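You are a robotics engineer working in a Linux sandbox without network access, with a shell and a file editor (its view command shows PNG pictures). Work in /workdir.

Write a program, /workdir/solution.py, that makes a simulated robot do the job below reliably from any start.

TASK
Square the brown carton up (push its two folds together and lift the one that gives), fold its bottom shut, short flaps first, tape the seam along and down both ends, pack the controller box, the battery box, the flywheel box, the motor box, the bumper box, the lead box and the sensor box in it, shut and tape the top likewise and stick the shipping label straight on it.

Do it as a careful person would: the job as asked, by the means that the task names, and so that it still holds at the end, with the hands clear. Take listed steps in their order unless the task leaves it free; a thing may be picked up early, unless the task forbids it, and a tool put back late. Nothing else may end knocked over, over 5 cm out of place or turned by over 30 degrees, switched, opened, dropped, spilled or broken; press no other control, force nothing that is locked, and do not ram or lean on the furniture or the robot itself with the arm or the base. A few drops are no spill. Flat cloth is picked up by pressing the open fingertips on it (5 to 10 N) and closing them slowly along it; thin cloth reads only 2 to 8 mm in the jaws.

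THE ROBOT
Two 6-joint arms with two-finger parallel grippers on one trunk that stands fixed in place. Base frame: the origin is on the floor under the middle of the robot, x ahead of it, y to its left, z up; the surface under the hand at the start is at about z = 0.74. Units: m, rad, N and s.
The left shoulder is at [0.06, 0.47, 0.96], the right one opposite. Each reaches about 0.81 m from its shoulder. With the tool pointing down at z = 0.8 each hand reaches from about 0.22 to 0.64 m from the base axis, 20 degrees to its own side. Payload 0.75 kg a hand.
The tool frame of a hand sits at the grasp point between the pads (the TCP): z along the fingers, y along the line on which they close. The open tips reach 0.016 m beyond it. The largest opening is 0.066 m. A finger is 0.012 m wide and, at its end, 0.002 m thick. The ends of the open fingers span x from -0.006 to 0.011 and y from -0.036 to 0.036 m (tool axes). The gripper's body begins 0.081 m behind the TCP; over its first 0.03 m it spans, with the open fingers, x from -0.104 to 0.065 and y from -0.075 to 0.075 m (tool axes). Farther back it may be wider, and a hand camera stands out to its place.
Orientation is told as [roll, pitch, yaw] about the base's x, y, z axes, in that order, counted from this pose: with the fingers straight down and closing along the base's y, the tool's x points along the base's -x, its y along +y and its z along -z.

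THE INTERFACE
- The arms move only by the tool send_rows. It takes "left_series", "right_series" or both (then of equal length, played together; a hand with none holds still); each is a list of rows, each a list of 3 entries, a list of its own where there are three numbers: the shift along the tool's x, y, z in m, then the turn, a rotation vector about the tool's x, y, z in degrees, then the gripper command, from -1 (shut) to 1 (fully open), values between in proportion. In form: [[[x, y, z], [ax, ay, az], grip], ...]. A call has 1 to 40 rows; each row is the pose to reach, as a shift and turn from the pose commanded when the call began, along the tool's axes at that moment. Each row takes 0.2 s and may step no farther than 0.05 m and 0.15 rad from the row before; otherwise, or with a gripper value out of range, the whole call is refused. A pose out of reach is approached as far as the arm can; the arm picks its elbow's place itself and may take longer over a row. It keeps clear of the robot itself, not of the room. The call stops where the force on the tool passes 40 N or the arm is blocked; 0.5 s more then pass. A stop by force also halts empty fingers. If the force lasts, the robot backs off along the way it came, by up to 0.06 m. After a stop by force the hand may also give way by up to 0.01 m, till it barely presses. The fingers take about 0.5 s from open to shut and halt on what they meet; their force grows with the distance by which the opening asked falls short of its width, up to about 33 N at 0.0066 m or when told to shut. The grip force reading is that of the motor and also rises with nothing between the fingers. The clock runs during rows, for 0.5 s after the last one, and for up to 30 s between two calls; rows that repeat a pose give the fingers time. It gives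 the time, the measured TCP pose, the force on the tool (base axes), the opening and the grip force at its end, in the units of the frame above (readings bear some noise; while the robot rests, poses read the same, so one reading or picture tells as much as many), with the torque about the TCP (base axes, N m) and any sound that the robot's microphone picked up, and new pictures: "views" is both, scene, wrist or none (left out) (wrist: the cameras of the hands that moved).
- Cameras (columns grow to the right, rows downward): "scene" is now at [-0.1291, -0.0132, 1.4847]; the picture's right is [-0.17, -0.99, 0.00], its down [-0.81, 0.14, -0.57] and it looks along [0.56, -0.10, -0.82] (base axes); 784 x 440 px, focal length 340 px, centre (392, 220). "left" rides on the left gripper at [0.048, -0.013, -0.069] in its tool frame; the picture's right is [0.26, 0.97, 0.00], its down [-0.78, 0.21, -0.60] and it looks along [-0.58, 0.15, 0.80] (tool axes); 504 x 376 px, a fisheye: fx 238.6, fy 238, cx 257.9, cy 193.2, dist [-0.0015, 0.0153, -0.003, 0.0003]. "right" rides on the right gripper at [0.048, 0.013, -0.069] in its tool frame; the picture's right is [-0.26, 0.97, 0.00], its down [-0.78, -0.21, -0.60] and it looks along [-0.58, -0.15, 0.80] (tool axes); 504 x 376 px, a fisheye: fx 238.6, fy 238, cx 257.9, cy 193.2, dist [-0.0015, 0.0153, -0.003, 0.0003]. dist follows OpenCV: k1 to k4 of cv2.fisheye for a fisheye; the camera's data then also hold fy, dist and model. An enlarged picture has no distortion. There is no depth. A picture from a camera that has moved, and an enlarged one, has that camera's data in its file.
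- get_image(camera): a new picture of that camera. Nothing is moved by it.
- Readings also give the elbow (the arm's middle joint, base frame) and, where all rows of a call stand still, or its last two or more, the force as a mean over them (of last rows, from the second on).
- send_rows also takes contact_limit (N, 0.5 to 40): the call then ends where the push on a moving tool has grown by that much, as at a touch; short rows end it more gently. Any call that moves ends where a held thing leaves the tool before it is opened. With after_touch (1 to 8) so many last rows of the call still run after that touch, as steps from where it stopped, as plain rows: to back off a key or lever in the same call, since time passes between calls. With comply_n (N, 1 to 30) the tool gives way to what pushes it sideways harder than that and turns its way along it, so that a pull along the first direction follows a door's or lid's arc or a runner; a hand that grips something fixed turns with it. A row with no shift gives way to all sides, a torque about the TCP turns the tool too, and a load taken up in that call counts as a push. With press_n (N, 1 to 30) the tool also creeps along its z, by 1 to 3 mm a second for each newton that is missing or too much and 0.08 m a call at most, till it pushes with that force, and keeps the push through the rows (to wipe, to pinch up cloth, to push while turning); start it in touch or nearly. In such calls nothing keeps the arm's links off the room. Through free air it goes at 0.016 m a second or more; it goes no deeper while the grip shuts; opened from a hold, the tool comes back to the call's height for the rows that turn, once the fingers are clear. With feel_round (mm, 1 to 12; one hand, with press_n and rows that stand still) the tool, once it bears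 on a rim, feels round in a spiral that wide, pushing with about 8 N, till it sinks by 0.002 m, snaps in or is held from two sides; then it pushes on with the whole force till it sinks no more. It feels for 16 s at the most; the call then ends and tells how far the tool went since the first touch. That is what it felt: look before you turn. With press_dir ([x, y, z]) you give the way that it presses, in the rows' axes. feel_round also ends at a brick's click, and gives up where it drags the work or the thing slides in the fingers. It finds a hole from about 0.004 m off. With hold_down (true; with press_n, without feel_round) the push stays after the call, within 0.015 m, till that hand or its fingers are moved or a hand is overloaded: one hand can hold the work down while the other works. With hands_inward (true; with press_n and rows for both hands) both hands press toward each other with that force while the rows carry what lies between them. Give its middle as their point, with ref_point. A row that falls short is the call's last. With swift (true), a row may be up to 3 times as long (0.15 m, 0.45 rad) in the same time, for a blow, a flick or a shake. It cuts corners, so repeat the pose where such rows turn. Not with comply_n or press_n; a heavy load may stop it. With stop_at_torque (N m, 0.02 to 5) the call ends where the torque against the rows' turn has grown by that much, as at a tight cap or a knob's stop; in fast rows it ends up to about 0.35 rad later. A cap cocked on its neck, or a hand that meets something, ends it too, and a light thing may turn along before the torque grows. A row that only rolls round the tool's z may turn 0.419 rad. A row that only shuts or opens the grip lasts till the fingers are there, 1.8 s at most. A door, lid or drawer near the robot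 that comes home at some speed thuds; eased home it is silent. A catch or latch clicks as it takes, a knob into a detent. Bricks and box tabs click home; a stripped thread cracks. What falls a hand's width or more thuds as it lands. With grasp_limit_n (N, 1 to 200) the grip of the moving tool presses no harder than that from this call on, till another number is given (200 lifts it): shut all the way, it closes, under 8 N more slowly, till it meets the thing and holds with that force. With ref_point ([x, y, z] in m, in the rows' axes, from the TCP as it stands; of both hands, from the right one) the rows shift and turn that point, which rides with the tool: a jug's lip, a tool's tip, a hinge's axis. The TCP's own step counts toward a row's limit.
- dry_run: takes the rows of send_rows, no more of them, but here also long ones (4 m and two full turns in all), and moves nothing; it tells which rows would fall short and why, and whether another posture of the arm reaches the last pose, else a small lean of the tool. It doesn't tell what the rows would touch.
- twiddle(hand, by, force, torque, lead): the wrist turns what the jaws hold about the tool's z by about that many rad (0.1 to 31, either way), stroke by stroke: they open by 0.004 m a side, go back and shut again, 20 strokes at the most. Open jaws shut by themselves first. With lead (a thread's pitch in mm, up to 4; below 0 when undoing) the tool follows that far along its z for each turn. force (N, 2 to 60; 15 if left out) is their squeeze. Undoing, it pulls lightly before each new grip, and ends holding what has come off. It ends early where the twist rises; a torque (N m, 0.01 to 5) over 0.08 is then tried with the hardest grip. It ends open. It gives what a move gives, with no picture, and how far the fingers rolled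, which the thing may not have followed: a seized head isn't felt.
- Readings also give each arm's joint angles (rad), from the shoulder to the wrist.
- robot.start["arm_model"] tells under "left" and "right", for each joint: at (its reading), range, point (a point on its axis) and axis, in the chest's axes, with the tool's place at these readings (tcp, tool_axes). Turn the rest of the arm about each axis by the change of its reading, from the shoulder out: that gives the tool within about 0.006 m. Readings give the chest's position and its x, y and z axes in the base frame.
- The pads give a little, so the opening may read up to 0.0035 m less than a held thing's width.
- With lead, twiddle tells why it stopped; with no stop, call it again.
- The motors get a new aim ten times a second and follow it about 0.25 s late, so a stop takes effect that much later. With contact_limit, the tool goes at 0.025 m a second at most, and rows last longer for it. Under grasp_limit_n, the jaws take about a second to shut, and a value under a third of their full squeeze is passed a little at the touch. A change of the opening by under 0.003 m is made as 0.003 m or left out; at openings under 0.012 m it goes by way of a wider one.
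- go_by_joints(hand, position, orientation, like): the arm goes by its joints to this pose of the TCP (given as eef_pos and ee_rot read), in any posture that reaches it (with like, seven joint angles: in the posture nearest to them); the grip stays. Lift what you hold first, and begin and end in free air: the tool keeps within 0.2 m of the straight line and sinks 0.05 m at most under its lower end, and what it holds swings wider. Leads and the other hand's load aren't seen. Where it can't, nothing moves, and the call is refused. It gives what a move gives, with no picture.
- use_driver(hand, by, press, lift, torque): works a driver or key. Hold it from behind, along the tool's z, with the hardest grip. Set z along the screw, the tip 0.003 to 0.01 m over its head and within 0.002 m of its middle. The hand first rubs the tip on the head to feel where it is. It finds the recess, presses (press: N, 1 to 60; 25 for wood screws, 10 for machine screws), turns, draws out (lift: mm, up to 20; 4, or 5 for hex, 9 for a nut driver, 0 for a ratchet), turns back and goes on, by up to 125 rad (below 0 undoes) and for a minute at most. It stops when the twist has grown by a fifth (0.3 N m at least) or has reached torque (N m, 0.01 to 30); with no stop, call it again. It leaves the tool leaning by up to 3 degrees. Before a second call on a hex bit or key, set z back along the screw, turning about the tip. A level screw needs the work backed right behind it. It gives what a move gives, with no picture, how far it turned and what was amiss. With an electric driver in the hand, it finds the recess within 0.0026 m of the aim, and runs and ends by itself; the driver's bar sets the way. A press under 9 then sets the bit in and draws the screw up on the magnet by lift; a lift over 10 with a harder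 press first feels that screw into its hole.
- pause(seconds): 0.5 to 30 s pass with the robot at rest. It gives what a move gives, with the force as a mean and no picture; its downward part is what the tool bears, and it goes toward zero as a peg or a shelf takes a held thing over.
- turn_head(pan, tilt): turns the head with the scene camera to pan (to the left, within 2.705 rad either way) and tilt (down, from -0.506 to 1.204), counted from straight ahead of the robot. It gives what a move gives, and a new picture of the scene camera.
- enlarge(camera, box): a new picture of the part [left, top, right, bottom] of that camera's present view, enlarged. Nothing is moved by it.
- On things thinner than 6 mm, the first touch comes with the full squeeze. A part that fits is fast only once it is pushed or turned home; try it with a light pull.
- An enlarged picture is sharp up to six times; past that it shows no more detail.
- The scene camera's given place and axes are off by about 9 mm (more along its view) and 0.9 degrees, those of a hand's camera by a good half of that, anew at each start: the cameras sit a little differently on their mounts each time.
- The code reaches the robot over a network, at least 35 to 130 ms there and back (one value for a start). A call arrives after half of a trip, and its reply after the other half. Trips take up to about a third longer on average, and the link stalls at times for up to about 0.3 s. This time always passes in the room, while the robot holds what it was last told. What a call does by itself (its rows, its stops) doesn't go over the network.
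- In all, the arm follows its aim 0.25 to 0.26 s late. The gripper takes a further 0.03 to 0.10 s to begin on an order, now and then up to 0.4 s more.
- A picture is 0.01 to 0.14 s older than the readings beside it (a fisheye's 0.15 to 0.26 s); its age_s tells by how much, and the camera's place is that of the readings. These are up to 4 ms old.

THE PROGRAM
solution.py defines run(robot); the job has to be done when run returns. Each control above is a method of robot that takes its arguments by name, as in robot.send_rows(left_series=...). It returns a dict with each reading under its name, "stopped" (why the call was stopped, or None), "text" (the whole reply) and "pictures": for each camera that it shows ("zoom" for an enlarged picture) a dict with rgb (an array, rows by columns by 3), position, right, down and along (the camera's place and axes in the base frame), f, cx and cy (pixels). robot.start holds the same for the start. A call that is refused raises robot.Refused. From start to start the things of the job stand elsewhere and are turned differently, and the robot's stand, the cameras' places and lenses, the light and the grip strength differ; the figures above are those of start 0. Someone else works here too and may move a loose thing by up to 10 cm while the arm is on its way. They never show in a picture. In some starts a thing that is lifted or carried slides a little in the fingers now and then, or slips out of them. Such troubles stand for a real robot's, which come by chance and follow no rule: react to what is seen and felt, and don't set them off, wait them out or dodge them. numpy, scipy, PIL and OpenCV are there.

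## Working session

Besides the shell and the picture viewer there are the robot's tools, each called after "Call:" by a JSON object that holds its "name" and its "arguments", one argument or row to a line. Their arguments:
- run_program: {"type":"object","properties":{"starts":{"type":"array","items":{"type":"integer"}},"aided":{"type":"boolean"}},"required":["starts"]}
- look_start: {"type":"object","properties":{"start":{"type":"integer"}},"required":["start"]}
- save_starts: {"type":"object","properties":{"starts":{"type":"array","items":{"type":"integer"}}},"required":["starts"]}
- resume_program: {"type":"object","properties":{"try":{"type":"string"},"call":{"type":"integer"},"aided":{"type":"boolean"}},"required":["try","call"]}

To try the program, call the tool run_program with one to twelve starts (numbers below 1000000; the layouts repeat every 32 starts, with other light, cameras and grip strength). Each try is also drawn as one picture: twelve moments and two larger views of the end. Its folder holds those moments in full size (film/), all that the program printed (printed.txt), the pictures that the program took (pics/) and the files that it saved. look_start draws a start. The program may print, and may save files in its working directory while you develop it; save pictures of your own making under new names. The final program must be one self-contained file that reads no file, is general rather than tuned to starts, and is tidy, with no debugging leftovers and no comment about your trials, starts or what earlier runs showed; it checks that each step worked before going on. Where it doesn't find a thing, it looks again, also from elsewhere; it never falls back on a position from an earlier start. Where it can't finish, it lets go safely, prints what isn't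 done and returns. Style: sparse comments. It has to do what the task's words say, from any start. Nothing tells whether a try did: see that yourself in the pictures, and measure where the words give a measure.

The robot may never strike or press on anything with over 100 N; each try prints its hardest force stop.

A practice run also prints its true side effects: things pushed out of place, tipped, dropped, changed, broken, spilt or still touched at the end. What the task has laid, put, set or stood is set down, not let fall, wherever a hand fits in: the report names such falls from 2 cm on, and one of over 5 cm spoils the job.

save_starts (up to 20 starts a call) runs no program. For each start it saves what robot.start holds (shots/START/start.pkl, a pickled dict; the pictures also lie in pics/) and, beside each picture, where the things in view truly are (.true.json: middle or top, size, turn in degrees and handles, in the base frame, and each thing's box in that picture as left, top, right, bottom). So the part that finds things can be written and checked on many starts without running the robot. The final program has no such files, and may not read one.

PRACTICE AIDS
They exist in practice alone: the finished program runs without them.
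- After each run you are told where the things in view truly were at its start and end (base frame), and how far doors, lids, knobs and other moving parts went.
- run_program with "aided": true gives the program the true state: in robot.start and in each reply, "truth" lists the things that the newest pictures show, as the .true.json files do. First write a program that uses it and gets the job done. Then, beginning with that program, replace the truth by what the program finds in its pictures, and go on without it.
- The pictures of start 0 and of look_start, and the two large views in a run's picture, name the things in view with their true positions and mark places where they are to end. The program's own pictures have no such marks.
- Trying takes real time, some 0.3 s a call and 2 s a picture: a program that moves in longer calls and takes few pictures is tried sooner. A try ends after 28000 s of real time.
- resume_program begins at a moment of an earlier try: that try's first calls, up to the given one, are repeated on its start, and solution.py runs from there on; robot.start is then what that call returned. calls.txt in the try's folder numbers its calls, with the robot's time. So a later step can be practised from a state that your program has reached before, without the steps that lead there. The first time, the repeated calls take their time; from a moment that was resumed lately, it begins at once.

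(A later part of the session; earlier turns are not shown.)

Call:
{"name": "run_program", "arguments": {
  "starts": [32,34,57,64,66,68,69,70,71,72,74,75],
  "aided": true
}}

```text
start 32: the program ran to its end; ended at 1971 s after 998 calls; force stops 0; side effects: none; picture: runs/137_start32/film.png
truly, at the start (base frame, m): brown carton middle [0.402, -0.029, 0.742], turned -94.0 degrees; controller box middle [0.504, 0.352, 0.752], turned -90.0 degrees; brown carton inside top [0.357, -0.026, 0.828], turned -94.0 degrees; battery box middle [0.345, 0.275, 0.756], turned 169.0 degrees; flywheel box middle [0.573, -0.086, 0.75], turned 89.0 degrees; motor box middle [0.469, 0.225, 0.759], turned -131.0 degrees; bumper box middle [0.613, 0.326, 0.754], turned -10.0 degrees; lead box middle [0.589, -0.199, 0.753], turned 131.0 degrees; sensor box middle [0.63, 0.07, 0.751], turned 156.0 degrees; shipping label middle [0.682, -0.33, 0.815], turned -88.0 degrees; brown carton back bottom flap middle [0.295, -0.191, 0.752], turned to 0.0 degrees (shut 90.0, open 0.0); brown carton back wall middle [0.388, -0.199, 0.752], turned to 178.0 degrees (shut 90.0, open 0.0); brown carton front bottom flap middle [0.308, -0.022, 0.742], turned to 0.0 degrees (shut 90.0, open 0.0); brown carton left bottom flap middle [0.315, 0.013, 0.749], turned to 0.0 degrees (shut 90.0, open 0.0); brown carton left wall middle [0.404, 0.006, 0.749], turned to 2.0 degrees (shut 90.0, open 0.0); brown carton back top flap middle [0.482, -0.206, 0.752], turned to 0.0 degrees (shut 90.0, open 0.0)
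truly, at the end (base frame, m): brown carton middle [0.445, 0.004, 0.792], turned -64.0 degrees; controller box middle [0.331, 0.032, 0.759], turned 118.0 degrees; brown carton inside top [0.368, -0.035, 0.748], turned -64.0 degrees; battery box middle [0.335, 0.03, 0.787], turned -65.0 degrees; flywheel box middle [0.366, -0.038, 0.753], turned 116.0 degrees; motor box middle [0.367, -0.038, 0.782], turned -63.0 degrees; bumper box middle [0.4, -0.107, 0.761], turned -63.0 degrees; lead box middle [0.4, -0.102, 0.788], turned -63.0 degrees; sensor box middle [0.368, -0.037, 0.812], turned 26.0 degrees; shipping label middle [0.403, -0.016, 0.845], turned 26.0 degrees; red tape gun middle [0.463, -0.431, 0.769], turned -12.0 degrees
truly, parts that move: brown carton back bottom flap turns from 90 (shut) to 0 (open) degrees: 0 at the start, -0.1 to 90.4 on the way, 90 at the end; brown carton back wall turns from 90 (shut) to 0 (open) degrees: 178 at the start, 45 to 178 on the way, 88.1 at the end; brown carton front bottom flap turns from 90 (shut) to 0 (open) degrees: 0 at the start, 0 to 90.4 on the way, 90 at the end; brown carton left bottom flap turns from 90 (shut) to 0 (open) degrees: 0 at the start, -0.7 to 153.4 on the way, 89.7 at the end; brown carton left wall turns from 90 (shut) to 0 (open) degrees: 2 at the start, 2 to 93.5 on the way, 91.9 at the end; brown carton back top flap turns from 90 (shut) to 0 (open) degrees: 0 at the start, -0.3 to 90.3 on the way, 90 at the end; brown carton left top flap turns from 90 (shut) to 0 (open) degrees: 0 at the start, -1 to 100.7 on the way, 89.9 at the end; brown carton front top flap turns from 90 (shut) to 0 (open) degrees: 0 at the start, -0.6 to 90.3 on the way, 90.2 at the end

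start 34: the program ran to its end; ended at 2108 s after 1058 calls; force stops 0; side effects: none; picture: runs/137_start34/film.png
truly, at the start (base frame, m): brown carton middle [0.376, -0.067, 0.742], turned -92.0 degrees; controller box middle [0.386, 0.13, 0.752], turned 84.0 degrees; brown carton inside top [0.331, -0.066, 0.828], turned -92.0 degrees; battery box middle [0.32, 0.267, 0.756], turned 79.0 degrees; flywheel box middle [0.592, 0.249, 0.75], turned 153.0 degrees; motor box middle [0.303, 0.11, 0.759], turned -119.0 degrees; bumper box middle [0.469, 0.324, 0.754], turned 142.0 degrees; lead box middle [0.539, 0.07, 0.753], turned 148.0 degrees; sensor box middle [0.465, 0.179, 0.751], turned 143.0 degrees; shipping label middle [0.675, -0.375, 0.815], turned -58.0 degrees; brown carton back wall middle [0.371, -0.237, 0.752], turned to 178.0 degrees (shut 90.0, open 0.0); brown carton back top flap middle [0.465, -0.24, 0.752], turned to 0.0 degrees (shut 90.0, open 0.0); brown carton back bottom flap middle [0.277, -0.234, 0.752], turned to 0.0 degrees (shut 90.0, open 0.0); brown carton left wall middle [0.377, -0.032, 0.749], turned to 2.0 degrees (shut 90.0, open 0.0); brown carton left bottom flap middle [0.287, -0.03, 0.749], turned to 0.0 degrees (shut 90.0, open 0.0); brown carton front top flap middle [0.47, -0.07, 0.742], turned to 0.0 degrees (shut 90.0, open 0.0)
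truly, at the end (base frame, m): brown carton middle [0.448, 0.004, 0.792], turned -65.0 degrees; controller box middle [0.334, 0.033, 0.759], turned -66.0 degrees; brown carton inside top [0.369, -0.033, 0.748], turned -65.0 degrees; battery box middle [0.335, 0.033, 0.787], turned -65.0 degrees; flywheel box middle [0.367, -0.035, 0.753], turned -66.0 degrees; motor box middle [0.365, -0.035, 0.782], turned -157.0 degrees; bumper box middle [0.398, -0.099, 0.761], turned -63.0 degrees; lead box middle [0.4, -0.098, 0.788], turned 115.0 degrees; sensor box middle [0.369, -0.034, 0.812], turned -155.0 degrees; shipping label middle [0.404, -0.013, 0.845], turned 24.0 degrees; red tape gun middle [0.432, -0.436, 0.769], turned 11.0 degrees
truly, parts that move: brown carton back wall turns from 90 (shut) to 0 (open) degrees: 178 at the start, 45 to 178 on the way, 88.1 at the end; brown carton back top flap turns from 90 (shut) to 0 (open) degrees: 0 at the start, -0.6 to 90.3 on the way, 89.9 at the end; brown carton back bottom flap turns from 90 (shut) to 0 (open) degrees: 0 at the start, -0.5 to 90.4 on the way, 90 at the end; brown carton left wall turns from 90 (shut) to 0 (open) degrees: 2 at the start, 2 to 93 on the way, 91.9 at the end; brown carton left bottom flap turns from 90 (shut) to 0 (open) degrees: 0 at the start, -0.2 to 154 on the way, 89.7 at the end; brown carton front top flap turns from 90 (shut) to 0 (open) degrees: 0 at the start, -0.1 to 90.3 on the way, 90.2 at the end; brown carton front bottom flap turns from 90 (shut) to 0 (open) degrees: 0 at the start, 0 to 90.4 on the way, 90 at the end; brown carton right bottom flap turns from 90 (shut) to 0 (open) degrees: -0 at the start, -1.6 to 154.3 on the way, 89.7 at the end

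start 57: the program ran to its end; ended at 2208 s after 1099 calls; force stops 0; side effects: none; picture: runs/137_start57/film.png
truly, at the start (base frame, m): brown carton middle [0.467, -0.005, 0.742], turned -90.0 degrees; controller box middle [0.411, 0.373, 0.752], turned 168.0 degrees; brown carton inside top [0.422, -0.005, 0.828], turned -90.0 degrees; battery box middle [0.361, 0.228, 0.756], turned 16.0 degrees; flywheel box middle [0.703, 0.179, 0.75], turned -179.0 degrees; motor box middle [0.448, 0.202, 0.759], turned -4.0 degrees; bumper box middle [0.67, 0.309, 0.754], turned 30.0 degrees; lead box middle [0.611, 0.164, 0.753], turned -139.0 degrees; sensor box middle [0.533, 0.296, 0.751], turned -47.0 degrees; shipping label middle [0.717, -0.29, 0.815], turned -90.0 degrees; brown carton front bottom flap middle [0.373, -0.005, 0.742], turned to 0.0 degrees (shut 90.0, open 0.0); brown carton left bottom flap middle [0.377, 0.03, 0.749], turned to 0.0 degrees (shut 90.0, open 0.0); brown carton back bottom flap middle [0.373, -0.175, 0.752], turned to 0.0 degrees (shut 90.0, open 0.0); brown carton left wall middle [0.467, 0.03, 0.749], turned to 2.0 degrees (shut 90.0, open 0.0); brown carton left top flap middle [0.557, 0.03, 0.749], turned to 0.0 degrees (shut 90.0, open 0.0); brown carton back wall middle [0.467, -0.175, 0.752], turned to 178.0 degrees (shut 90.0, open 0.0)
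truly, at the end (base frame, m): brown carton middle [0.486, 0.007, 0.792], turned -64.0 degrees; controller box middle [0.376, 0.033, 0.759], turned 116.0 degrees; brown carton inside top [0.408, -0.03, 0.748], turned -64.0 degrees; battery box middle [0.378, 0.03, 0.787], turned -62.0 degrees; flywheel box middle [0.411, -0.036, 0.753], turned -154.0 degrees; motor box middle [0.41, -0.033, 0.782], turned 116.0 degrees; bumper box middle [0.442, -0.099, 0.761], turned -64.0 degrees; lead box middle [0.443, -0.099, 0.788], turned -62.0 degrees; sensor box middle [0.412, -0.038, 0.812], turned 27.0 degrees; shipping label middle [0.442, -0.01, 0.845], turned 25.0 degrees; red tape gun middle [0.489, -0.403, 0.769], turned 7.0 degrees
truly, parts that move: brown carton front bottom flap turns from 90 (shut) to 0 (open) degrees: 0 at the start, -0.4 to 90.5 on the way, 90 at the end; brown carton left bottom flap turns from 90 (shut) to 0 (open) degrees: 0 at the start, -1.2 to 154.1 on the way, 89.7 at the end; brown carton back bottom flap turns from 90 (shut) to 0 (open) degrees: 0 at the start, 0 to 90.5 on the way, 90 at the end; brown carton left wall turns from 90 (shut) to 0 (open) degrees: 2 at the start, 2 to 94.6 on the way, 90.1 at the end; brown carton left top flap turns from 90 (shut) to 0 (open) degrees: 0 at the start, -0.8 to 102.9 on the way, 89.9 at the end; brown carton back wall turns from 90 (shut) to 0 (open) degrees: 178 at the start, 45 to 178 on the way, 89.9 at the end; brown carton front top flap turns from 90 (shut) to 0 (open) degrees: 0 at the start, -1.2 to 90.3 on the way, 90.2 at the end; brown carton right bottom flap turns from 90 (shut) to 0 (open) degrees: -0 at the start, -1.2 to 153.6 on the way, 89.7 at the end

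start 64: the program ran to its end; ended at 2325 s after 1181 calls; force stops 0; side effects: none; picture: runs/137_start64/film.png
truly, at the start (base frame, m): controller box middle [0.504, 0.351, 0.752], turned -90.0 degrees; brown carton inside top [0.357, -0.026, 0.828], turned -94.0 degrees; battery box middle [0.346, 0.275, 0.756], turned 169.0 degrees; flywheel box middle [0.573, -0.086, 0.75], turned 89.0 degrees; motor box middle [0.469, 0.225, 0.759], turned -131.0 degrees; bumper box middle [0.613, 0.326, 0.754], turned -10.0 degrees; lead box middle [0.589, -0.2, 0.753], turned 131.0 degrees; sensor box middle [0.63, 0.07, 0.751], turned 156.0 degrees; shipping label middle [0.682, -0.331, 0.815], turned -88.0 degrees; brown carton front bottom flap middle [0.308, -0.022, 0.742], turned to 0.0 degrees (shut 90.0, open 0.0); brown carton back bottom flap middle [0.295, -0.191, 0.752], turned to 0.0 degrees (shut 90.0, open 0.0); brown carton left bottom flap middle [0.315, 0.013, 0.749], turned to 0.0 degrees (shut 90.0, open 0.0); brown carton left wall middle [0.404, 0.006, 0.749], turned to 2.0 degrees (shut 90.0, open 0.0); brown carton back wall middle [0.388, -0.199, 0.752], turned to 178.0 degrees (shut 90.0, open 0.0); brown carton left top flap middle [0.494, -0.001, 0.749], turned to 0.0 degrees (shut 90.0, open 0.0); brown carton front top flap middle [0.495, -0.037, 0.742], turned to 0.0 degrees (shut 90.0, open 0.0)
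truly, at the end (base frame, m): brown carton middle [0.446, 0.012, 0.792], turned -63.0 degrees; controller box middle [0.333, 0.036, 0.759], turned 120.0 degrees; brown carton inside top [0.368, -0.027, 0.748], turned -63.0 degrees; battery box middle [0.335, 0.033, 0.787], turned 119.0 degrees; flywheel box middle [0.37, -0.03, 0.753], turned 118.0 degrees; motor box middle [0.371, -0.032, 0.782], turned 118.0 degrees; bumper box middle [0.406, -0.099, 0.761], turned -62.0 degrees; lead box middle [0.406, -0.097, 0.788], turned -63.0 degrees; sensor box middle [0.372, -0.033, 0.812], turned 28.0 degrees; shipping label middle [0.403, -0.008, 0.845], turned 27.0 degrees; red tape gun middle [0.462, -0.429, 0.769], turned -11.0 degrees
truly, parts that move: brown carton front bottom flap turns from 90 (shut) to 0 (open) degrees: 0 at the start, 0 to 90.5 on the way, 90 at the end; brown carton back bottom flap turns from 90 (shut) to 0 (open) degrees: 0 at the start, -0.2 to 90.5 on the way, 90 at the end; brown carton left bottom flap turns from 90 (shut) to 0 (open) degrees: 0 at the start, 0 to 154.2 on the way, 89.7 at the end; brown carton left wall turns from 90 (shut) to 0 (open) degrees: 2 at the start, 2 to 95.4 on the way, 89.9 at the end; brown carton back wall turns from 90 (shut) to 0 (open) degrees: 178 at the start, 45 to 178 on the way, 90.1 at the end; brown carton left top flap turns from 90 (shut) to 0 (open) degrees: 0 at the start, -0.7 to 105.7 on the way, 90 at the end; brown carton front top flap turns from 90 (shut) to 0 (open) degrees: 0 at the start, -1.3 to 90.3 on the way, 90.2 at the end; brown carton right bottom flap turns from 90 (shut) to 0 (open) degrees: -0 at the start, -1.8 to 154 on the way, 89.7 at the end

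start 66: the program ran to its end; ended at 1948 s after 959 calls; force stops 0; side effects: none; picture: runs/137_start66/film.png
truly, at the start (base frame, m): brown carton middle [0.376, -0.067, 0.742], turned -92.0 degrees; controller box middle [0.386, 0.13, 0.752], turned 84.0 degrees; brown carton inside top [0.331, -0.066, 0.828], turned -92.0 degrees; battery box middle [0.32, 0.267, 0.756], turned 79.0 degrees; flywheel box middle [0.592, 0.249, 0.75], turned 153.0 degrees; motor box middle [0.303, 0.11, 0.759], turned -119.0 degrees; bumper box middle [0.469, 0.324, 0.754], turned 142.0 degrees; lead box middle [0.539, 0.07, 0.753], turned 148.0 degrees; sensor box middle [0.465, 0.179, 0.751], turned 143.0 degrees; shipping label middle [0.675, -0.375, 0.815], turned -58.0 degrees; brown carton front bottom flap middle [0.282, -0.065, 0.742], turned to 0.0 degrees (shut 90.0, open 0.0); brown carton left wall middle [0.377, -0.032, 0.749], turned to 2.0 degrees (shut 90.0, open 0.0); brown carton left bottom flap middle [0.287, -0.03, 0.749], turned to 0.0 degrees (shut 90.0, open 0.0); brown carton back wall middle [0.371, -0.237, 0.752], turned to 178.0 degrees (shut 90.0, open 0.0); brown carton back bottom flap middle [0.277, -0.234, 0.752], turned to 0.0 degrees (shut 90.0, open 0.0); brown carton front top flap middle [0.47, -0.07, 0.742], turned to 0.0 degrees (shut 90.0, open 0.0)
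truly, at the end (base frame, m): brown carton middle [0.445, 0.004, 0.792], turned -64.0 degrees; controller box middle [0.332, 0.028, 0.759], turned 117.0 degrees; brown carton inside top [0.367, -0.034, 0.748], turned -64.0 degrees; battery box middle [0.332, 0.031, 0.787], turned -66.0 degrees; flywheel box middle [0.363, -0.033, 0.753], turned -63.0 degrees; motor box middle [0.365, -0.038, 0.782], turned -153.0 degrees; bumper box middle [0.394, -0.103, 0.761], turned -66.0 degrees; lead box middle [0.39, -0.101, 0.788], turned -64.0 degrees; sensor box middle [0.364, -0.037, 0.812], turned -154.0 degrees; shipping label middle [0.403, -0.013, 0.845], turned 25.0 degrees; red tape gun middle [0.424, -0.436, 0.769], turned 10.0 degrees
truly, parts that move: brown carton front bottom flap turns from 90 (shut) to 0 (open) degrees: 0 at the start, 0 to 90.4 on the way, 90 at the end; brown carton left wall turns from 90 (shut) to 0 (open) degrees: 2 at the start, 2 to 95 on the way, 91.9 at the end; brown carton left bottom flap turns from 90 (shut) to 0 (open) degrees: 0 at the start, -0.6 to 154.1 on the way, 89.7 at the end; brown carton back wall turns from 90 (shut) to 0 (open) degrees: 178 at the start, 45 to 178 on the way, 88.1 at the end; brown carton back bottom flap turns from 90 (shut) to 0 (open) degrees: 0 at the start, -0.1 to 90.4 on the way, 90 at the end; brown carton front top flap turns from 90 (shut) to 0 (open) degrees: 0 at the start, -0.4 to 90.3 on the way, 90.1 at the end; brown carton right bottom flap turns from 90 (shut) to 0 (open) degrees: -0 at the start, -0.5 to 154.5 on the way, 89.7 at the end; brown carton left top flap turns from 90 (shut) to 0 (open) degrees: 0 at the start, -0.2 to 109.9 on the way, 89.9 at the end

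start 68: the program ran to its end; ended at 2307 s after 1143 calls; force stops 0; side effects: none; picture: runs/137_start68/film.png
truly, at the start (base frame, m): brown carton middle [0.397, -0.094, 0.742], turned -99.0 degrees; controller box middle [0.467, 0.358, 0.752], turned -38.0 degrees; brown carton inside top [0.353, -0.086, 0.828], turned -99.0 degrees; battery box middle [0.438, 0.12, 0.756], turned 152.0 degrees; flywheel box middle [0.603, -0.038, 0.75], turned 142.0 degrees; motor box middle [0.294, 0.127, 0.759], turned -130.0 degrees; bumper box middle [0.623, 0.191, 0.754], turned -89.0 degrees; lead box middle [0.578, 0.109, 0.753], turned -19.0 degrees; sensor box middle [0.404, 0.208, 0.751], turned -10.0 degrees; shipping label middle [0.696, -0.303, 0.815], turned -105.0 degrees; brown carton back wall middle [0.37, -0.261, 0.752], turned to 178.0 degrees (shut 90.0, open 0.0); brown carton back bottom flap middle [0.278, -0.246, 0.752], turned to 0.0 degrees (shut 90.0, open 0.0); brown carton back top flap middle [0.463, -0.276, 0.752], turned to 0.0 degrees (shut 90.0, open 0.0); brown carton left wall middle [0.403, -0.059, 0.749], turned to 2.0 degrees (shut 90.0, open 0.0); brown carton front bottom flap middle [0.305, -0.079, 0.742], turned to 0.0 degrees (shut 90.0, open 0.0); brown carton left bottom flap middle [0.314, -0.045, 0.749], turned to 0.0 degrees (shut 90.0, open 0.0)
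truly, at the end (base frame, m): brown carton middle [0.447, 0.006, 0.792], turned -64.0 degrees; controller box middle [0.336, 0.036, 0.759], turned -62.0 degrees; brown carton inside top [0.368, -0.031, 0.748], turned -64.0 degrees; battery box middle [0.34, 0.033, 0.787], turned -64.0 degrees; flywheel box middle [0.367, -0.032, 0.753], turned -154.0 degrees; motor box middle [0.365, -0.033, 0.782], turned 25.0 degrees; bumper box middle [0.399, -0.098, 0.761], turned -64.0 degrees; lead box middle [0.398, -0.102, 0.788], turned -64.0 degrees; sensor box middle [0.367, -0.035, 0.812], turned 26.0 degrees; shipping label middle [0.403, -0.014, 0.845], turned 26.0 degrees; red tape gun middle [0.454, -0.483, 0.769], turned 10.0 degrees
truly, parts that move: brown carton back wall turns from 90 (shut) to 0 (open) degrees: 178 at the start, 45 to 178 on the way, 88.4 at the end; brown carton back bottom flap turns from 90 (shut) to 0 (open) degrees: 0 at the start, -0.1 to 90.3 on the way, 90 at the end; brown carton back top flap turns from 90 (shut) to 0 (open) degrees: 0 at the start, 0 to 90.3 on the way, 89.9 at the end; brown carton left wall turns from 90 (shut) to 0 (open) degrees: 2 at the start, 2 to 94.4 on the way, 91.5 at the end; brown carton front bottom flap turns from 90 (shut) to 0 (open) degrees: 0 at the start, -0.4 to 90.4 on the way, 90 at the end; brown carton left bottom flap turns from 90 (shut) to 0 (open) degrees: 0 at the start, -0.4 to 148.5 on the way, 89.7 at the end; brown carton right bottom flap turns from 90 (shut) to 0 (open) degrees: -0 at the start, -0.9 to 154.5 on the way, 89.7 at the end; brown carton left top flap turns from 90 (shut) to 0 (open) degrees: 0 at the start, -0.4 to 103.5 on the way, 89.9 at the end

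start 69: the program ran to its end; ended at 2037 s after 1052 calls; force stops 1, the hardest at 40 N; side effects: none; picture: runs/137_start69/film.png
truly, at the start (base frame, m): brown carton middle [0.444, -0.026, 0.742], turned -93.0 degrees; controller box middle [0.422, 0.144, 0.752], turned 4.0 degrees; brown carton inside top [0.4, -0.024, 0.828], turned -93.0 degrees; battery box middle [0.543, 0.163, 0.756], turned -16.0 degrees; flywheel box middle [0.648, 0.226, 0.75], turned -107.0 degrees; motor box middle [0.421, 0.22, 0.759], turned -165.0 degrees; bumper box middle [0.522, 0.311, 0.754], turned 112.0 degrees; lead box middle [0.65, -0.101, 0.753], turned -80.0 degrees; sensor box middle [0.352, 0.254, 0.751], turned 93.0 degrees; shipping label middle [0.653, -0.381, 0.815], turned -88.0 degrees; brown carton left bottom flap middle [0.356, 0.013, 0.749], turned to 0.0 degrees (shut 90.0, open 0.0); brown carton back bottom flap middle [0.343, -0.191, 0.752], turned to 0.0 degrees (shut 90.0, open 0.0); brown carton left wall middle [0.446, 0.009, 0.749], turned to 2.0 degrees (shut 90.0, open 0.0); brown carton back wall middle [0.437, -0.195, 0.752], turned to 178.0 degrees (shut 90.0, open 0.0); brown carton front bottom flap middle [0.351, -0.022, 0.742], turned to 0.0 degrees (shut 90.0, open 0.0); brown carton left top flap middle [0.536, 0.005, 0.749], turned to 0.0 degrees (shut 90.0, open 0.0)
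truly, at the end (base frame, m): brown carton middle [0.454, 0.009, 0.792], turned -62.0 degrees; controller box middle [0.342, 0.034, 0.759], turned -62.0 degrees; brown carton inside top [0.377, -0.031, 0.748], turned -62.0 degrees; battery box middle [0.339, 0.033, 0.787], turned 119.0 degrees; flywheel box middle [0.375, -0.031, 0.753], turned 28.0 degrees; motor box middle [0.38, -0.032, 0.782], turned 120.0 degrees; bumper box middle [0.41, -0.096, 0.761], turned 118.0 degrees; lead box middle [0.408, -0.094, 0.788], turned 118.0 degrees; sensor box middle [0.376, -0.031, 0.812], turned -153.0 degrees; shipping label middle [0.409, -0.012, 0.845], turned 28.0 degrees; red tape gun middle [0.433, -0.442, 0.769], turned 16.0 degrees
truly, parts that move: brown carton left bottom flap turns from 90 (shut) to 0 (open) degrees: 0 at the start, 0 to 151 on the way, 89.7 at the end; brown carton back bottom flap turns from 90 (shut) to 0 (open) degrees: 0 at the start, -0.7 to 90.3 on the way, 90 at the end; brown carton left wall turns from 90 (shut) to 0 (open) degrees: 2 at the start, 2 to 93 on the way, 92 at the end; brown carton back wall turns from 90 (shut) to 0 (open) degrees: 178 at the start, 45.1 to 178 on the way, 88 at the end; brown carton front bottom flap turns from 90 (shut) to 0 (open) degrees: 0 at the start, -0.5 to 90.4 on the way, 90 at the end; brown carton left top flap turns from 90 (shut) to 0 (open) degrees: 0 at the start, 0 to 109.8 on the way, 89.9 at the end; brown carton back top flap turns from 90 (shut) to 0 (open) degrees: 0 at the start, 0 to 90.3 on the way, 90 at the end; brown carton front top flap turns from 90 (shut) to 0 (open) degrees: 0 at the start, -0.9 to 90.3 on the way, 90.2 at the end

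start 70: the program ran to its end; ended at 1929 s after 934 calls; force stops 0; side effects: none; picture: runs/137_start70/film.png
truly, at the start (base frame, m): brown carton middle [0.44, 0.01, 0.742], turned -97.0 degrees; controller box middle [0.433, 0.253, 0.752], turned -36.0 degrees; brown carton inside top [0.395, 0.016, 0.828], turned -97.0 degrees; battery box middle [0.346, 0.374, 0.756], turned -58.0 degrees; flywheel box middle [0.463, 0.428, 0.75], turned 15.0 degrees; motor box middle [0.335, 0.206, 0.759], turned -43.0 degrees; bumper box middle [0.635, 0.118, 0.754], turned 131.0 degrees; lead box middle [0.552, 0.308, 0.753], turned 155.0 degrees; sensor box middle [0.557, 0.212, 0.751], turned 35.0 degrees; shipping label middle [0.72, -0.287, 0.815], turned -95.0 degrees; brown carton back bottom flap middle [0.325, -0.146, 0.752], turned to 0.0 degrees (shut 90.0, open 0.0); brown carton front bottom flap middle [0.347, 0.022, 0.742], turned to 0.0 degrees (shut 90.0, open 0.0); brown carton left bottom flap middle [0.355, 0.056, 0.749], turned to 0.0 degrees (shut 90.0, open 0.0); brown carton back wall middle [0.418, -0.158, 0.752], turned to 178.0 degrees (shut 90.0, open 0.0); brown carton left wall middle [0.444, 0.045, 0.749], turned to 2.0 degrees (shut 90.0, open 0.0); brown carton back top flap middle [0.511, -0.17, 0.752], turned to 0.0 degrees (shut 90.0, open 0.0)
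truly, at the end (base frame, m): brown carton middle [0.487, 0.009, 0.792], turned -64.0 degrees; controller box middle [0.377, 0.035, 0.759], turned 116.0 degrees; brown carton inside top [0.41, -0.029, 0.748], turned -64.0 degrees; battery box middle [0.377, 0.036, 0.787], turned 116.0 degrees; flywheel box middle [0.408, -0.031, 0.753], turned 117.0 degrees; motor box middle [0.41, -0.029, 0.782], turned -64.0 degrees; bumper box middle [0.442, -0.093, 0.761], turned -63.0 degrees; lead box middle [0.446, -0.097, 0.788], turned 117.0 degrees; sensor box middle [0.409, -0.029, 0.812], turned -153.0 degrees; shipping label middle [0.443, -0.009, 0.845], turned 26.0 degrees; red tape gun middle [0.485, -0.401, 0.769], turned -1.0 degrees
truly, parts that move: brown carton back bottom flap turns from 90 (shut) to 0 (open) degrees: 0 at the start, -0.3 to 90.3 on the way, 90 at the end; brown carton front bottom flap turns from 90 (shut) to 0 (open) degrees: 0 at the start, -0.5 to 90.4 on the way, 90 at the end; brown carton left bottom flap turns from 90 (shut) to 0 (open) degrees: 0 at the start, -0.7 to 151.3 on the way, 89.7 at the end; brown carton back wall turns from 90 (shut) to 0 (open) degrees: 178 at the start, 45 to 178 on the way, 88.1 at the end; brown carton left wall turns from 90 (shut) to 0 (open) degrees: 2 at the start, 2 to 94.1 on the way, 91.9 at the end; brown carton back top flap turns from 90 (shut) to 0 (open) degrees: 0 at the start, 0 to 90.3 on the way, 89.9 at the end; brown carton left top flap turns from 90 (shut) to 0 (open) degrees: 0 at the start, -0.2 to 103.8 on the way, 89.9 at the end; brown carton front top flap turns from 90 (shut) to 0 (open) degrees: 0 at the start, -0.8 to 90.3 on the way, 90.2 at the end

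start 71: the program ran to its end; ended at 2012 s after 997 calls; force stops 0; side effects: none; picture: runs/137_start71/film.png
truly, at the start (base frame, m): brown carton middle [0.467, 0.045, 0.742], turned -90.0 degrees; controller box middle [0.527, 0.411, 0.752], turned 75.0 degrees; brown carton inside top [0.422, 0.045, 0.828], turned -90.0 degrees; battery box middle [0.318, 0.339, 0.756], turned -110.0 degrees; flywheel box middle [0.687, 0.157, 0.75], turned -78.0 degrees; motor box middle [0.431, 0.338, 0.759], turned -42.0 degrees; bumper box middle [0.568, 0.209, 0.754], turned 19.0 degrees; lead box middle [0.658, -0.143, 0.753], turned -175.0 degrees; sensor box middle [0.439, 0.256, 0.751], turned -141.0 degrees; shipping label middle [0.717, -0.24, 0.815], turned -90.0 degrees; brown carton back bottom flap middle [0.373, -0.125, 0.752], turned to 0.0 degrees (shut 90.0, open 0.0); brown carton front bottom flap middle [0.373, 0.045, 0.742], turned to 0.0 degrees (shut 90.0, open 0.0); brown carton left bottom flap middle [0.377, 0.08, 0.749], turned to 0.0 degrees (shut 90.0, open 0.0); brown carton back wall middle [0.467, -0.125, 0.752], turned to 178.0 degrees (shut 90.0, open 0.0); brown carton left wall middle [0.467, 0.08, 0.749], turned to 2.0 degrees (shut 90.0, open 0.0); brown carton back top flap middle [0.561, -0.125, 0.752], turned to 0.0 degrees (shut 90.0, open 0.0)
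truly, at the end (base frame, m): brown carton middle [0.484, 0.014, 0.792], turned -61.0 degrees; controller box middle [0.368, 0.04, 0.759], turned -61.0 degrees; brown carton inside top [0.408, -0.028, 0.748], turned -61.0 degrees; battery box middle [0.372, 0.037, 0.787], turned -62.0 degrees; flywheel box middle [0.409, -0.031, 0.753], turned 118.0 degrees; motor box middle [0.404, -0.028, 0.782], turned 119.0 degrees; bumper box middle [0.441, -0.088, 0.761], turned -61.0 degrees; lead box middle [0.444, -0.093, 0.788], turned 119.0 degrees; sensor box middle [0.407, -0.029, 0.812], turned 30.0 degrees; shipping label middle [0.442, -0.008, 0.845], turned 29.0 degrees; red tape gun middle [0.481, -0.354, 0.769], turned 6.0 degrees
truly, parts that move: brown carton back bottom flap turns from 90 (shut) to 0 (open) degrees: 0 at the start, 0 to 90.3 on the way, 90 at the end; brown carton front bottom flap turns from 90 (shut) to 0 (open) degrees: 0 at the start, 0 to 90.4 on the way, 90 at the end; brown carton left bottom flap turns from 90 (shut) to 0 (open) degrees: 0 at the start, -0.4 to 151.3 on the way, 89.7 at the end; brown carton back wall turns from 90 (shut) to 0 (open) degrees: 178 at the start, 45 to 178 on the way, 88 at the end; brown carton left wall turns from 90 (shut) to 0 (open) degrees: 2 at the start, 2 to 135 on the way, 92 at the end; brown carton back top flap turns from 90 (shut) to 0 (open) degrees: 0 at the start, -0.2 to 90.3 on the way, 89.9 at the end; brown carton right bottom flap turns from 90 (shut) to 0 (open) degrees: -0 at the start, -0.3 to 154.4 on the way, 89.7 at the end; brown carton left top flap turns from 90 (shut) to 0 (open) degrees: 0 at the start, -0.4 to 101.5 on the way, 89.9 at the end

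start 72: the program ran to its end; ended at 2042 s after 1043 calls; force stops 1, the hardest at 40 N; side effects: none; picture: runs/137_start72/film.png
truly, at the start (base frame, m): brown carton middle [0.365, -0.118, 0.742], turned -72.0 degrees; controller box middle [0.596, -0.043, 0.752], turned 27.0 degrees; brown carton inside top [0.323, -0.132, 0.828], turned -72.0 degrees; battery box middle [0.331, 0.246, 0.756], turned 76.0 degrees; flywheel box middle [0.443, 0.294, 0.75], turned 127.0 degrees; motor box middle [0.373, 0.143, 0.759], turned 74.0 degrees; bumper box middle [0.573, 0.184, 0.754], turned -94.0 degrees; lead box middle [0.538, 0.058, 0.753], turned -88.0 degrees; sensor box middle [0.618, 0.277, 0.751], turned 21.0 degrees; shipping label middle [0.748, -0.349, 0.815], turned -96.0 degrees; brown carton left bottom flap middle [0.269, -0.113, 0.749], turned to 0.0 degrees (shut 90.0, open 0.0); brown carton left top flap middle [0.439, -0.056, 0.749], turned to 0.0 degrees (shut 90.0, open 0.0); brown carton left wall middle [0.354, -0.085, 0.749], turned to 2.0 degrees (shut 90.0, open 0.0); brown carton front bottom flap middle [0.276, -0.148, 0.742], turned to 0.0 degrees (shut 90.0, open 0.0); brown carton front top flap middle [0.454, -0.088, 0.742], turned to 0.0 degrees (shut 90.0, open 0.0); brown carton back bottom flap middle [0.33, -0.309, 0.752], turned to 0.0 degrees (shut 90.0, open 0.0)
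truly, at the end (base frame, m): brown carton middle [0.459, 0.0, 0.792], turned -64.0 degrees; controller box middle [0.345, 0.027, 0.759], turned -64.0 degrees; brown carton inside top [0.381, -0.038, 0.748], turned -64.0 degrees; battery box middle [0.345, 0.028, 0.787], turned 116.0 degrees; flywheel box middle [0.379, -0.04, 0.753], turned -64.0 degrees; motor box middle [0.381, -0.04, 0.782], turned -63.0 degrees; bumper box middle [0.41, -0.103, 0.761], turned -63.0 degrees; lead box middle [0.413, -0.11, 0.788], turned -64.0 degrees; sensor box middle [0.38, -0.041, 0.812], turned -154.0 degrees; shipping label middle [0.414, -0.019, 0.845], turned 26.0 degrees; red tape gun middle [0.515, -0.538, 0.769], turned -2.0 degrees
truly, parts that move: brown carton left bottom flap turns from 90 (shut) to 0 (open) degrees: 0 at the start, -1.3 to 153.7 on the way, 89.7 at the end; brown carton left top flap turns from 90 (shut) to 0 (open) degrees: 0 at the start, -0.8 to 104.7 on the way, 89.9 at the end; brown carton left wall turns from 90 (shut) to 0 (open) degrees: 2 at the start, 2 to 92.5 on the way, 91.7 at the end; brown carton front bottom flap turns from 90 (shut) to 0 (open) degrees: 0 at the start, 0 to 90.4 on the way, 90 at the end; brown carton front top flap turns from 90 (shut) to 0 (open) degrees: 0 at the start, -0.2 to 90.3 on the way, 90.2 at the end; brown carton back bottom flap turns from 90 (shut) to 0 (open) degrees: 0 at the start, -0.2 to 90.4 on the way, 90 at the end; brown carton back wall turns from 90 (shut) to 0 (open) degrees: 178 at the start, 45 to 178 on the way, 88.3 at the end; brown carton back top flap turns from 90 (shut) to 0 (open) degrees: 0 at the start, -1.1 to 90.3 on the way, 90 at the end

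start 74: the program ran to its end; ended at 2007 s after 1012 calls; force stops 0; side effects: none; picture: runs/137_start74/film.png
truly, at the start (base frame, m): controller box middle [0.331, 0.225, 0.752], turned 4.0 degrees; brown carton inside top [0.303, -0.098, 0.828], turned -88.0 degrees; battery box middle [0.578, 0.265, 0.756], turned -28.0 degrees; flywheel box middle [0.529, 0.17, 0.75], turned 3.0 degrees; motor box middle [0.449, 0.078, 0.759], turned 107.0 degrees; bumper box middle [0.642, 0.117, 0.754], turned -50.0 degrees; lead box middle [0.639, -0.069, 0.753], turned 34.0 degrees; sensor box middle [0.345, 0.116, 0.751], turned 118.0 degrees; shipping label middle [0.708, -0.419, 0.815], turned -99.0 degrees; brown carton left bottom flap middle [0.257, -0.064, 0.749], turned to 0.0 degrees (shut 90.0, open 0.0); brown carton front bottom flap middle [0.254, -0.1, 0.742], turned to 0.0 degrees (shut 90.0, open 0.0); brown carton left wall middle [0.346, -0.062, 0.749], turned to 2.0 degrees (shut 90.0, open 0.0); brown carton back bottom flap middle [0.259, -0.269, 0.752], turned to 0.0 degrees (shut 90.0, open 0.0); brown carton back wall middle [0.353, -0.267, 0.752], turned to 178.0 degrees (shut 90.0, open 0.0); brown carton left top flap middle [0.436, -0.059, 0.749], turned to 0.0 degrees (shut 90.0, open 0.0); brown carton front top flap middle [0.441, -0.094, 0.742], turned to 0.0 degrees (shut 90.0, open 0.0)
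truly, at the end (base frame, m): brown carton middle [0.456, 0.006, 0.792], turned -63.0 degrees; controller box middle [0.343, 0.036, 0.759], turned 117.0 degrees; brown carton inside top [0.378, -0.032, 0.748], turned -63.0 degrees; battery box middle [0.342, 0.033, 0.787], turned 116.0 degrees; flywheel box middle [0.377, -0.031, 0.753], turned 115.0 degrees; motor box middle [0.376, -0.032, 0.782], turned 116.0 degrees; bumper box middle [0.41, -0.098, 0.761], turned -63.0 degrees; lead box middle [0.41, -0.097, 0.788], turned -63.0 degrees; sensor box middle [0.377, -0.031, 0.812], turned -153.0 degrees; shipping label middle [0.411, -0.013, 0.845], turned 26.0 degrees; red tape gun middle [0.46, -0.51, 0.769], turned -8.0 degrees
truly, parts that move: brown carton left bottom flap turns from 90 (shut) to 0 (open) degrees: 0 at the start, -0.8 to 149.9 on the way, 89.7 at the end; brown carton front bottom flap turns from 90 (shut) to 0 (open) degrees: 0 at the start, 0 to 90.4 on the way, 90 at the end; brown carton left wall turns from 90 (shut) to 0 (open) degrees: 2 at the start, 2 to 94.8 on the way, 92 at the end; brown carton back bottom flap turns from 90 (shut) to 0 (open) degrees: 0 at the start, -0.1 to 90.3 on the way, 90 at the end; brown carton back wall turns from 90 (shut) to 0 (open) degrees: 178 at the start, 45 to 178 on the way, 88 at the end; brown carton left top flap turns from 90 (shut) to 0 (open) degrees: 0 at the start, -0.3 to 105.5 on the way, 89.9 at the end; brown carton front top flap turns from 90 (shut) to 0 (open) degrees: 0 at the start, -0.8 to 90.3 on the way, 90.2 at the end; brown carton back top flap turns from 90 (shut) to 0 (open) degrees: 0 at the start, -0.4 to 90.3 on the way, 90 at the end

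start 75: the program ran to its end; ended at 1326 s after 595 calls; force stops 0; side effects: sp board is still touched; picture: runs/137_start75/film.png
truly, at the start (base frame, m): brown carton middle [0.417, -0.005, 0.742], turned -90.0 degrees; controller box middle [0.618, 0.136, 0.752], turned -88.0 degrees; brown carton inside top [0.372, -0.005, 0.828], turned -90.0 degrees; battery box middle [0.414, 0.182, 0.756], turned -91.0 degrees; flywheel box middle [0.65, 0.247, 0.75], turned -83.0 degrees; motor box middle [0.296, 0.331, 0.759], turned 24.0 degrees; bumper box middle [0.417, 0.359, 0.754], turned -29.0 degrees; lead box middle [0.632, -0.101, 0.753], turned 69.0 degrees; sensor box middle [0.54, 0.175, 0.751], turned -18.0 degrees; shipping label middle [0.667, -0.29, 0.815], turned -90.0 degrees; brown carton back wall middle [0.417, -0.175, 0.752], turned to 178.0 degrees (shut 90.0, open 0.0); brown carton back bottom flap middle [0.323, -0.175, 0.752], turned to 0.0 degrees (shut 90.0, open 0.0); brown carton back top flap middle [0.511, -0.175, 0.752], turned to 0.0 degrees (shut 90.0, open 0.0); brown carton front bottom flap middle [0.323, -0.005, 0.742], turned to 0.0 degrees (shut 90.0, open 0.0); brown carton left wall middle [0.417, 0.03, 0.749], turned to 2.0 degrees (shut 90.0, open 0.0); brown carton left bottom flap middle [0.327, 0.03, 0.749], turned to 0.0 degrees (shut 90.0, open 0.0)
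truly, at the end (base frame, m): brown carton middle [0.285, -0.05, 0.792], turned 121.0 degrees; controller box middle [0.331, 0.553, 1.032], turned 14.0 degrees; brown carton inside top [0.359, -0.005, 0.748], turned 121.0 degrees; battery box middle [0.345, 0.479, 0.756], turned 0.0 degrees; flywheel box middle [0.65, 0.247, 0.75], turned -83.0 degrees; motor box middle [0.296, 0.331, 0.759], turned 24.0 degrees; bumper box middle [0.417, 0.359, 0.754], turned -29.0 degrees; lead box middle [0.465, 0.477, 0.753], turned 0.0 degrees; sensor box middle [0.54, 0.175, 0.751], turned -18.0 degrees; shipping label middle [0.667, -0.29, 0.815], turned -90.0 degrees; red tape gun middle [0.436, -0.404, 0.769], turned 6.0 degrees
truly, parts that move: brown carton back wall turns from 90 (shut) to 0 (open) degrees: 178 at the start, 45 to 178 on the way, 88.2 at the end; brown carton back bottom flap turns from 90 (shut) to 0 (open) degrees: 0 at the start, -0.1 to 90.4 on the way, 90.1 at the end; brown carton back top flap turns from 90 (shut) to 0 (open) degrees: 0 at the start, -0.4 to 5.9 on the way, 1.2 at the end; brown carton front bottom flap turns from 90 (shut) to 0 (open) degrees: 0 at the start, 0 to 90.4 on the way, 90.2 at the end; brown carton left wall turns from 90 (shut) to 0 (open) degrees: 2 at the start, 2 to 96.1 on the way, 91.8 at the end; brown carton left bottom flap turns from 90 (shut) to 0 (open) degrees: 0 at the start, -1.6 to 152.9 on the way, 90 at the end; brown carton left top flap turns from 90 (shut) to 0 (open) degrees: 0 at the start, 0 to 0.5 on the way, 0.5 at the end; brown carton front top flap turns from 90 (shut) to 0 (open) degrees: 0 at the start, -0.9 to 1.3 on the way, -0.5 at the end
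Trouble: the left hand finds no posture for its work.
Trouble: the controller box is out of reach.
Trouble: the controller box is out of reach.
Trouble: the controller box is out of reach.
```

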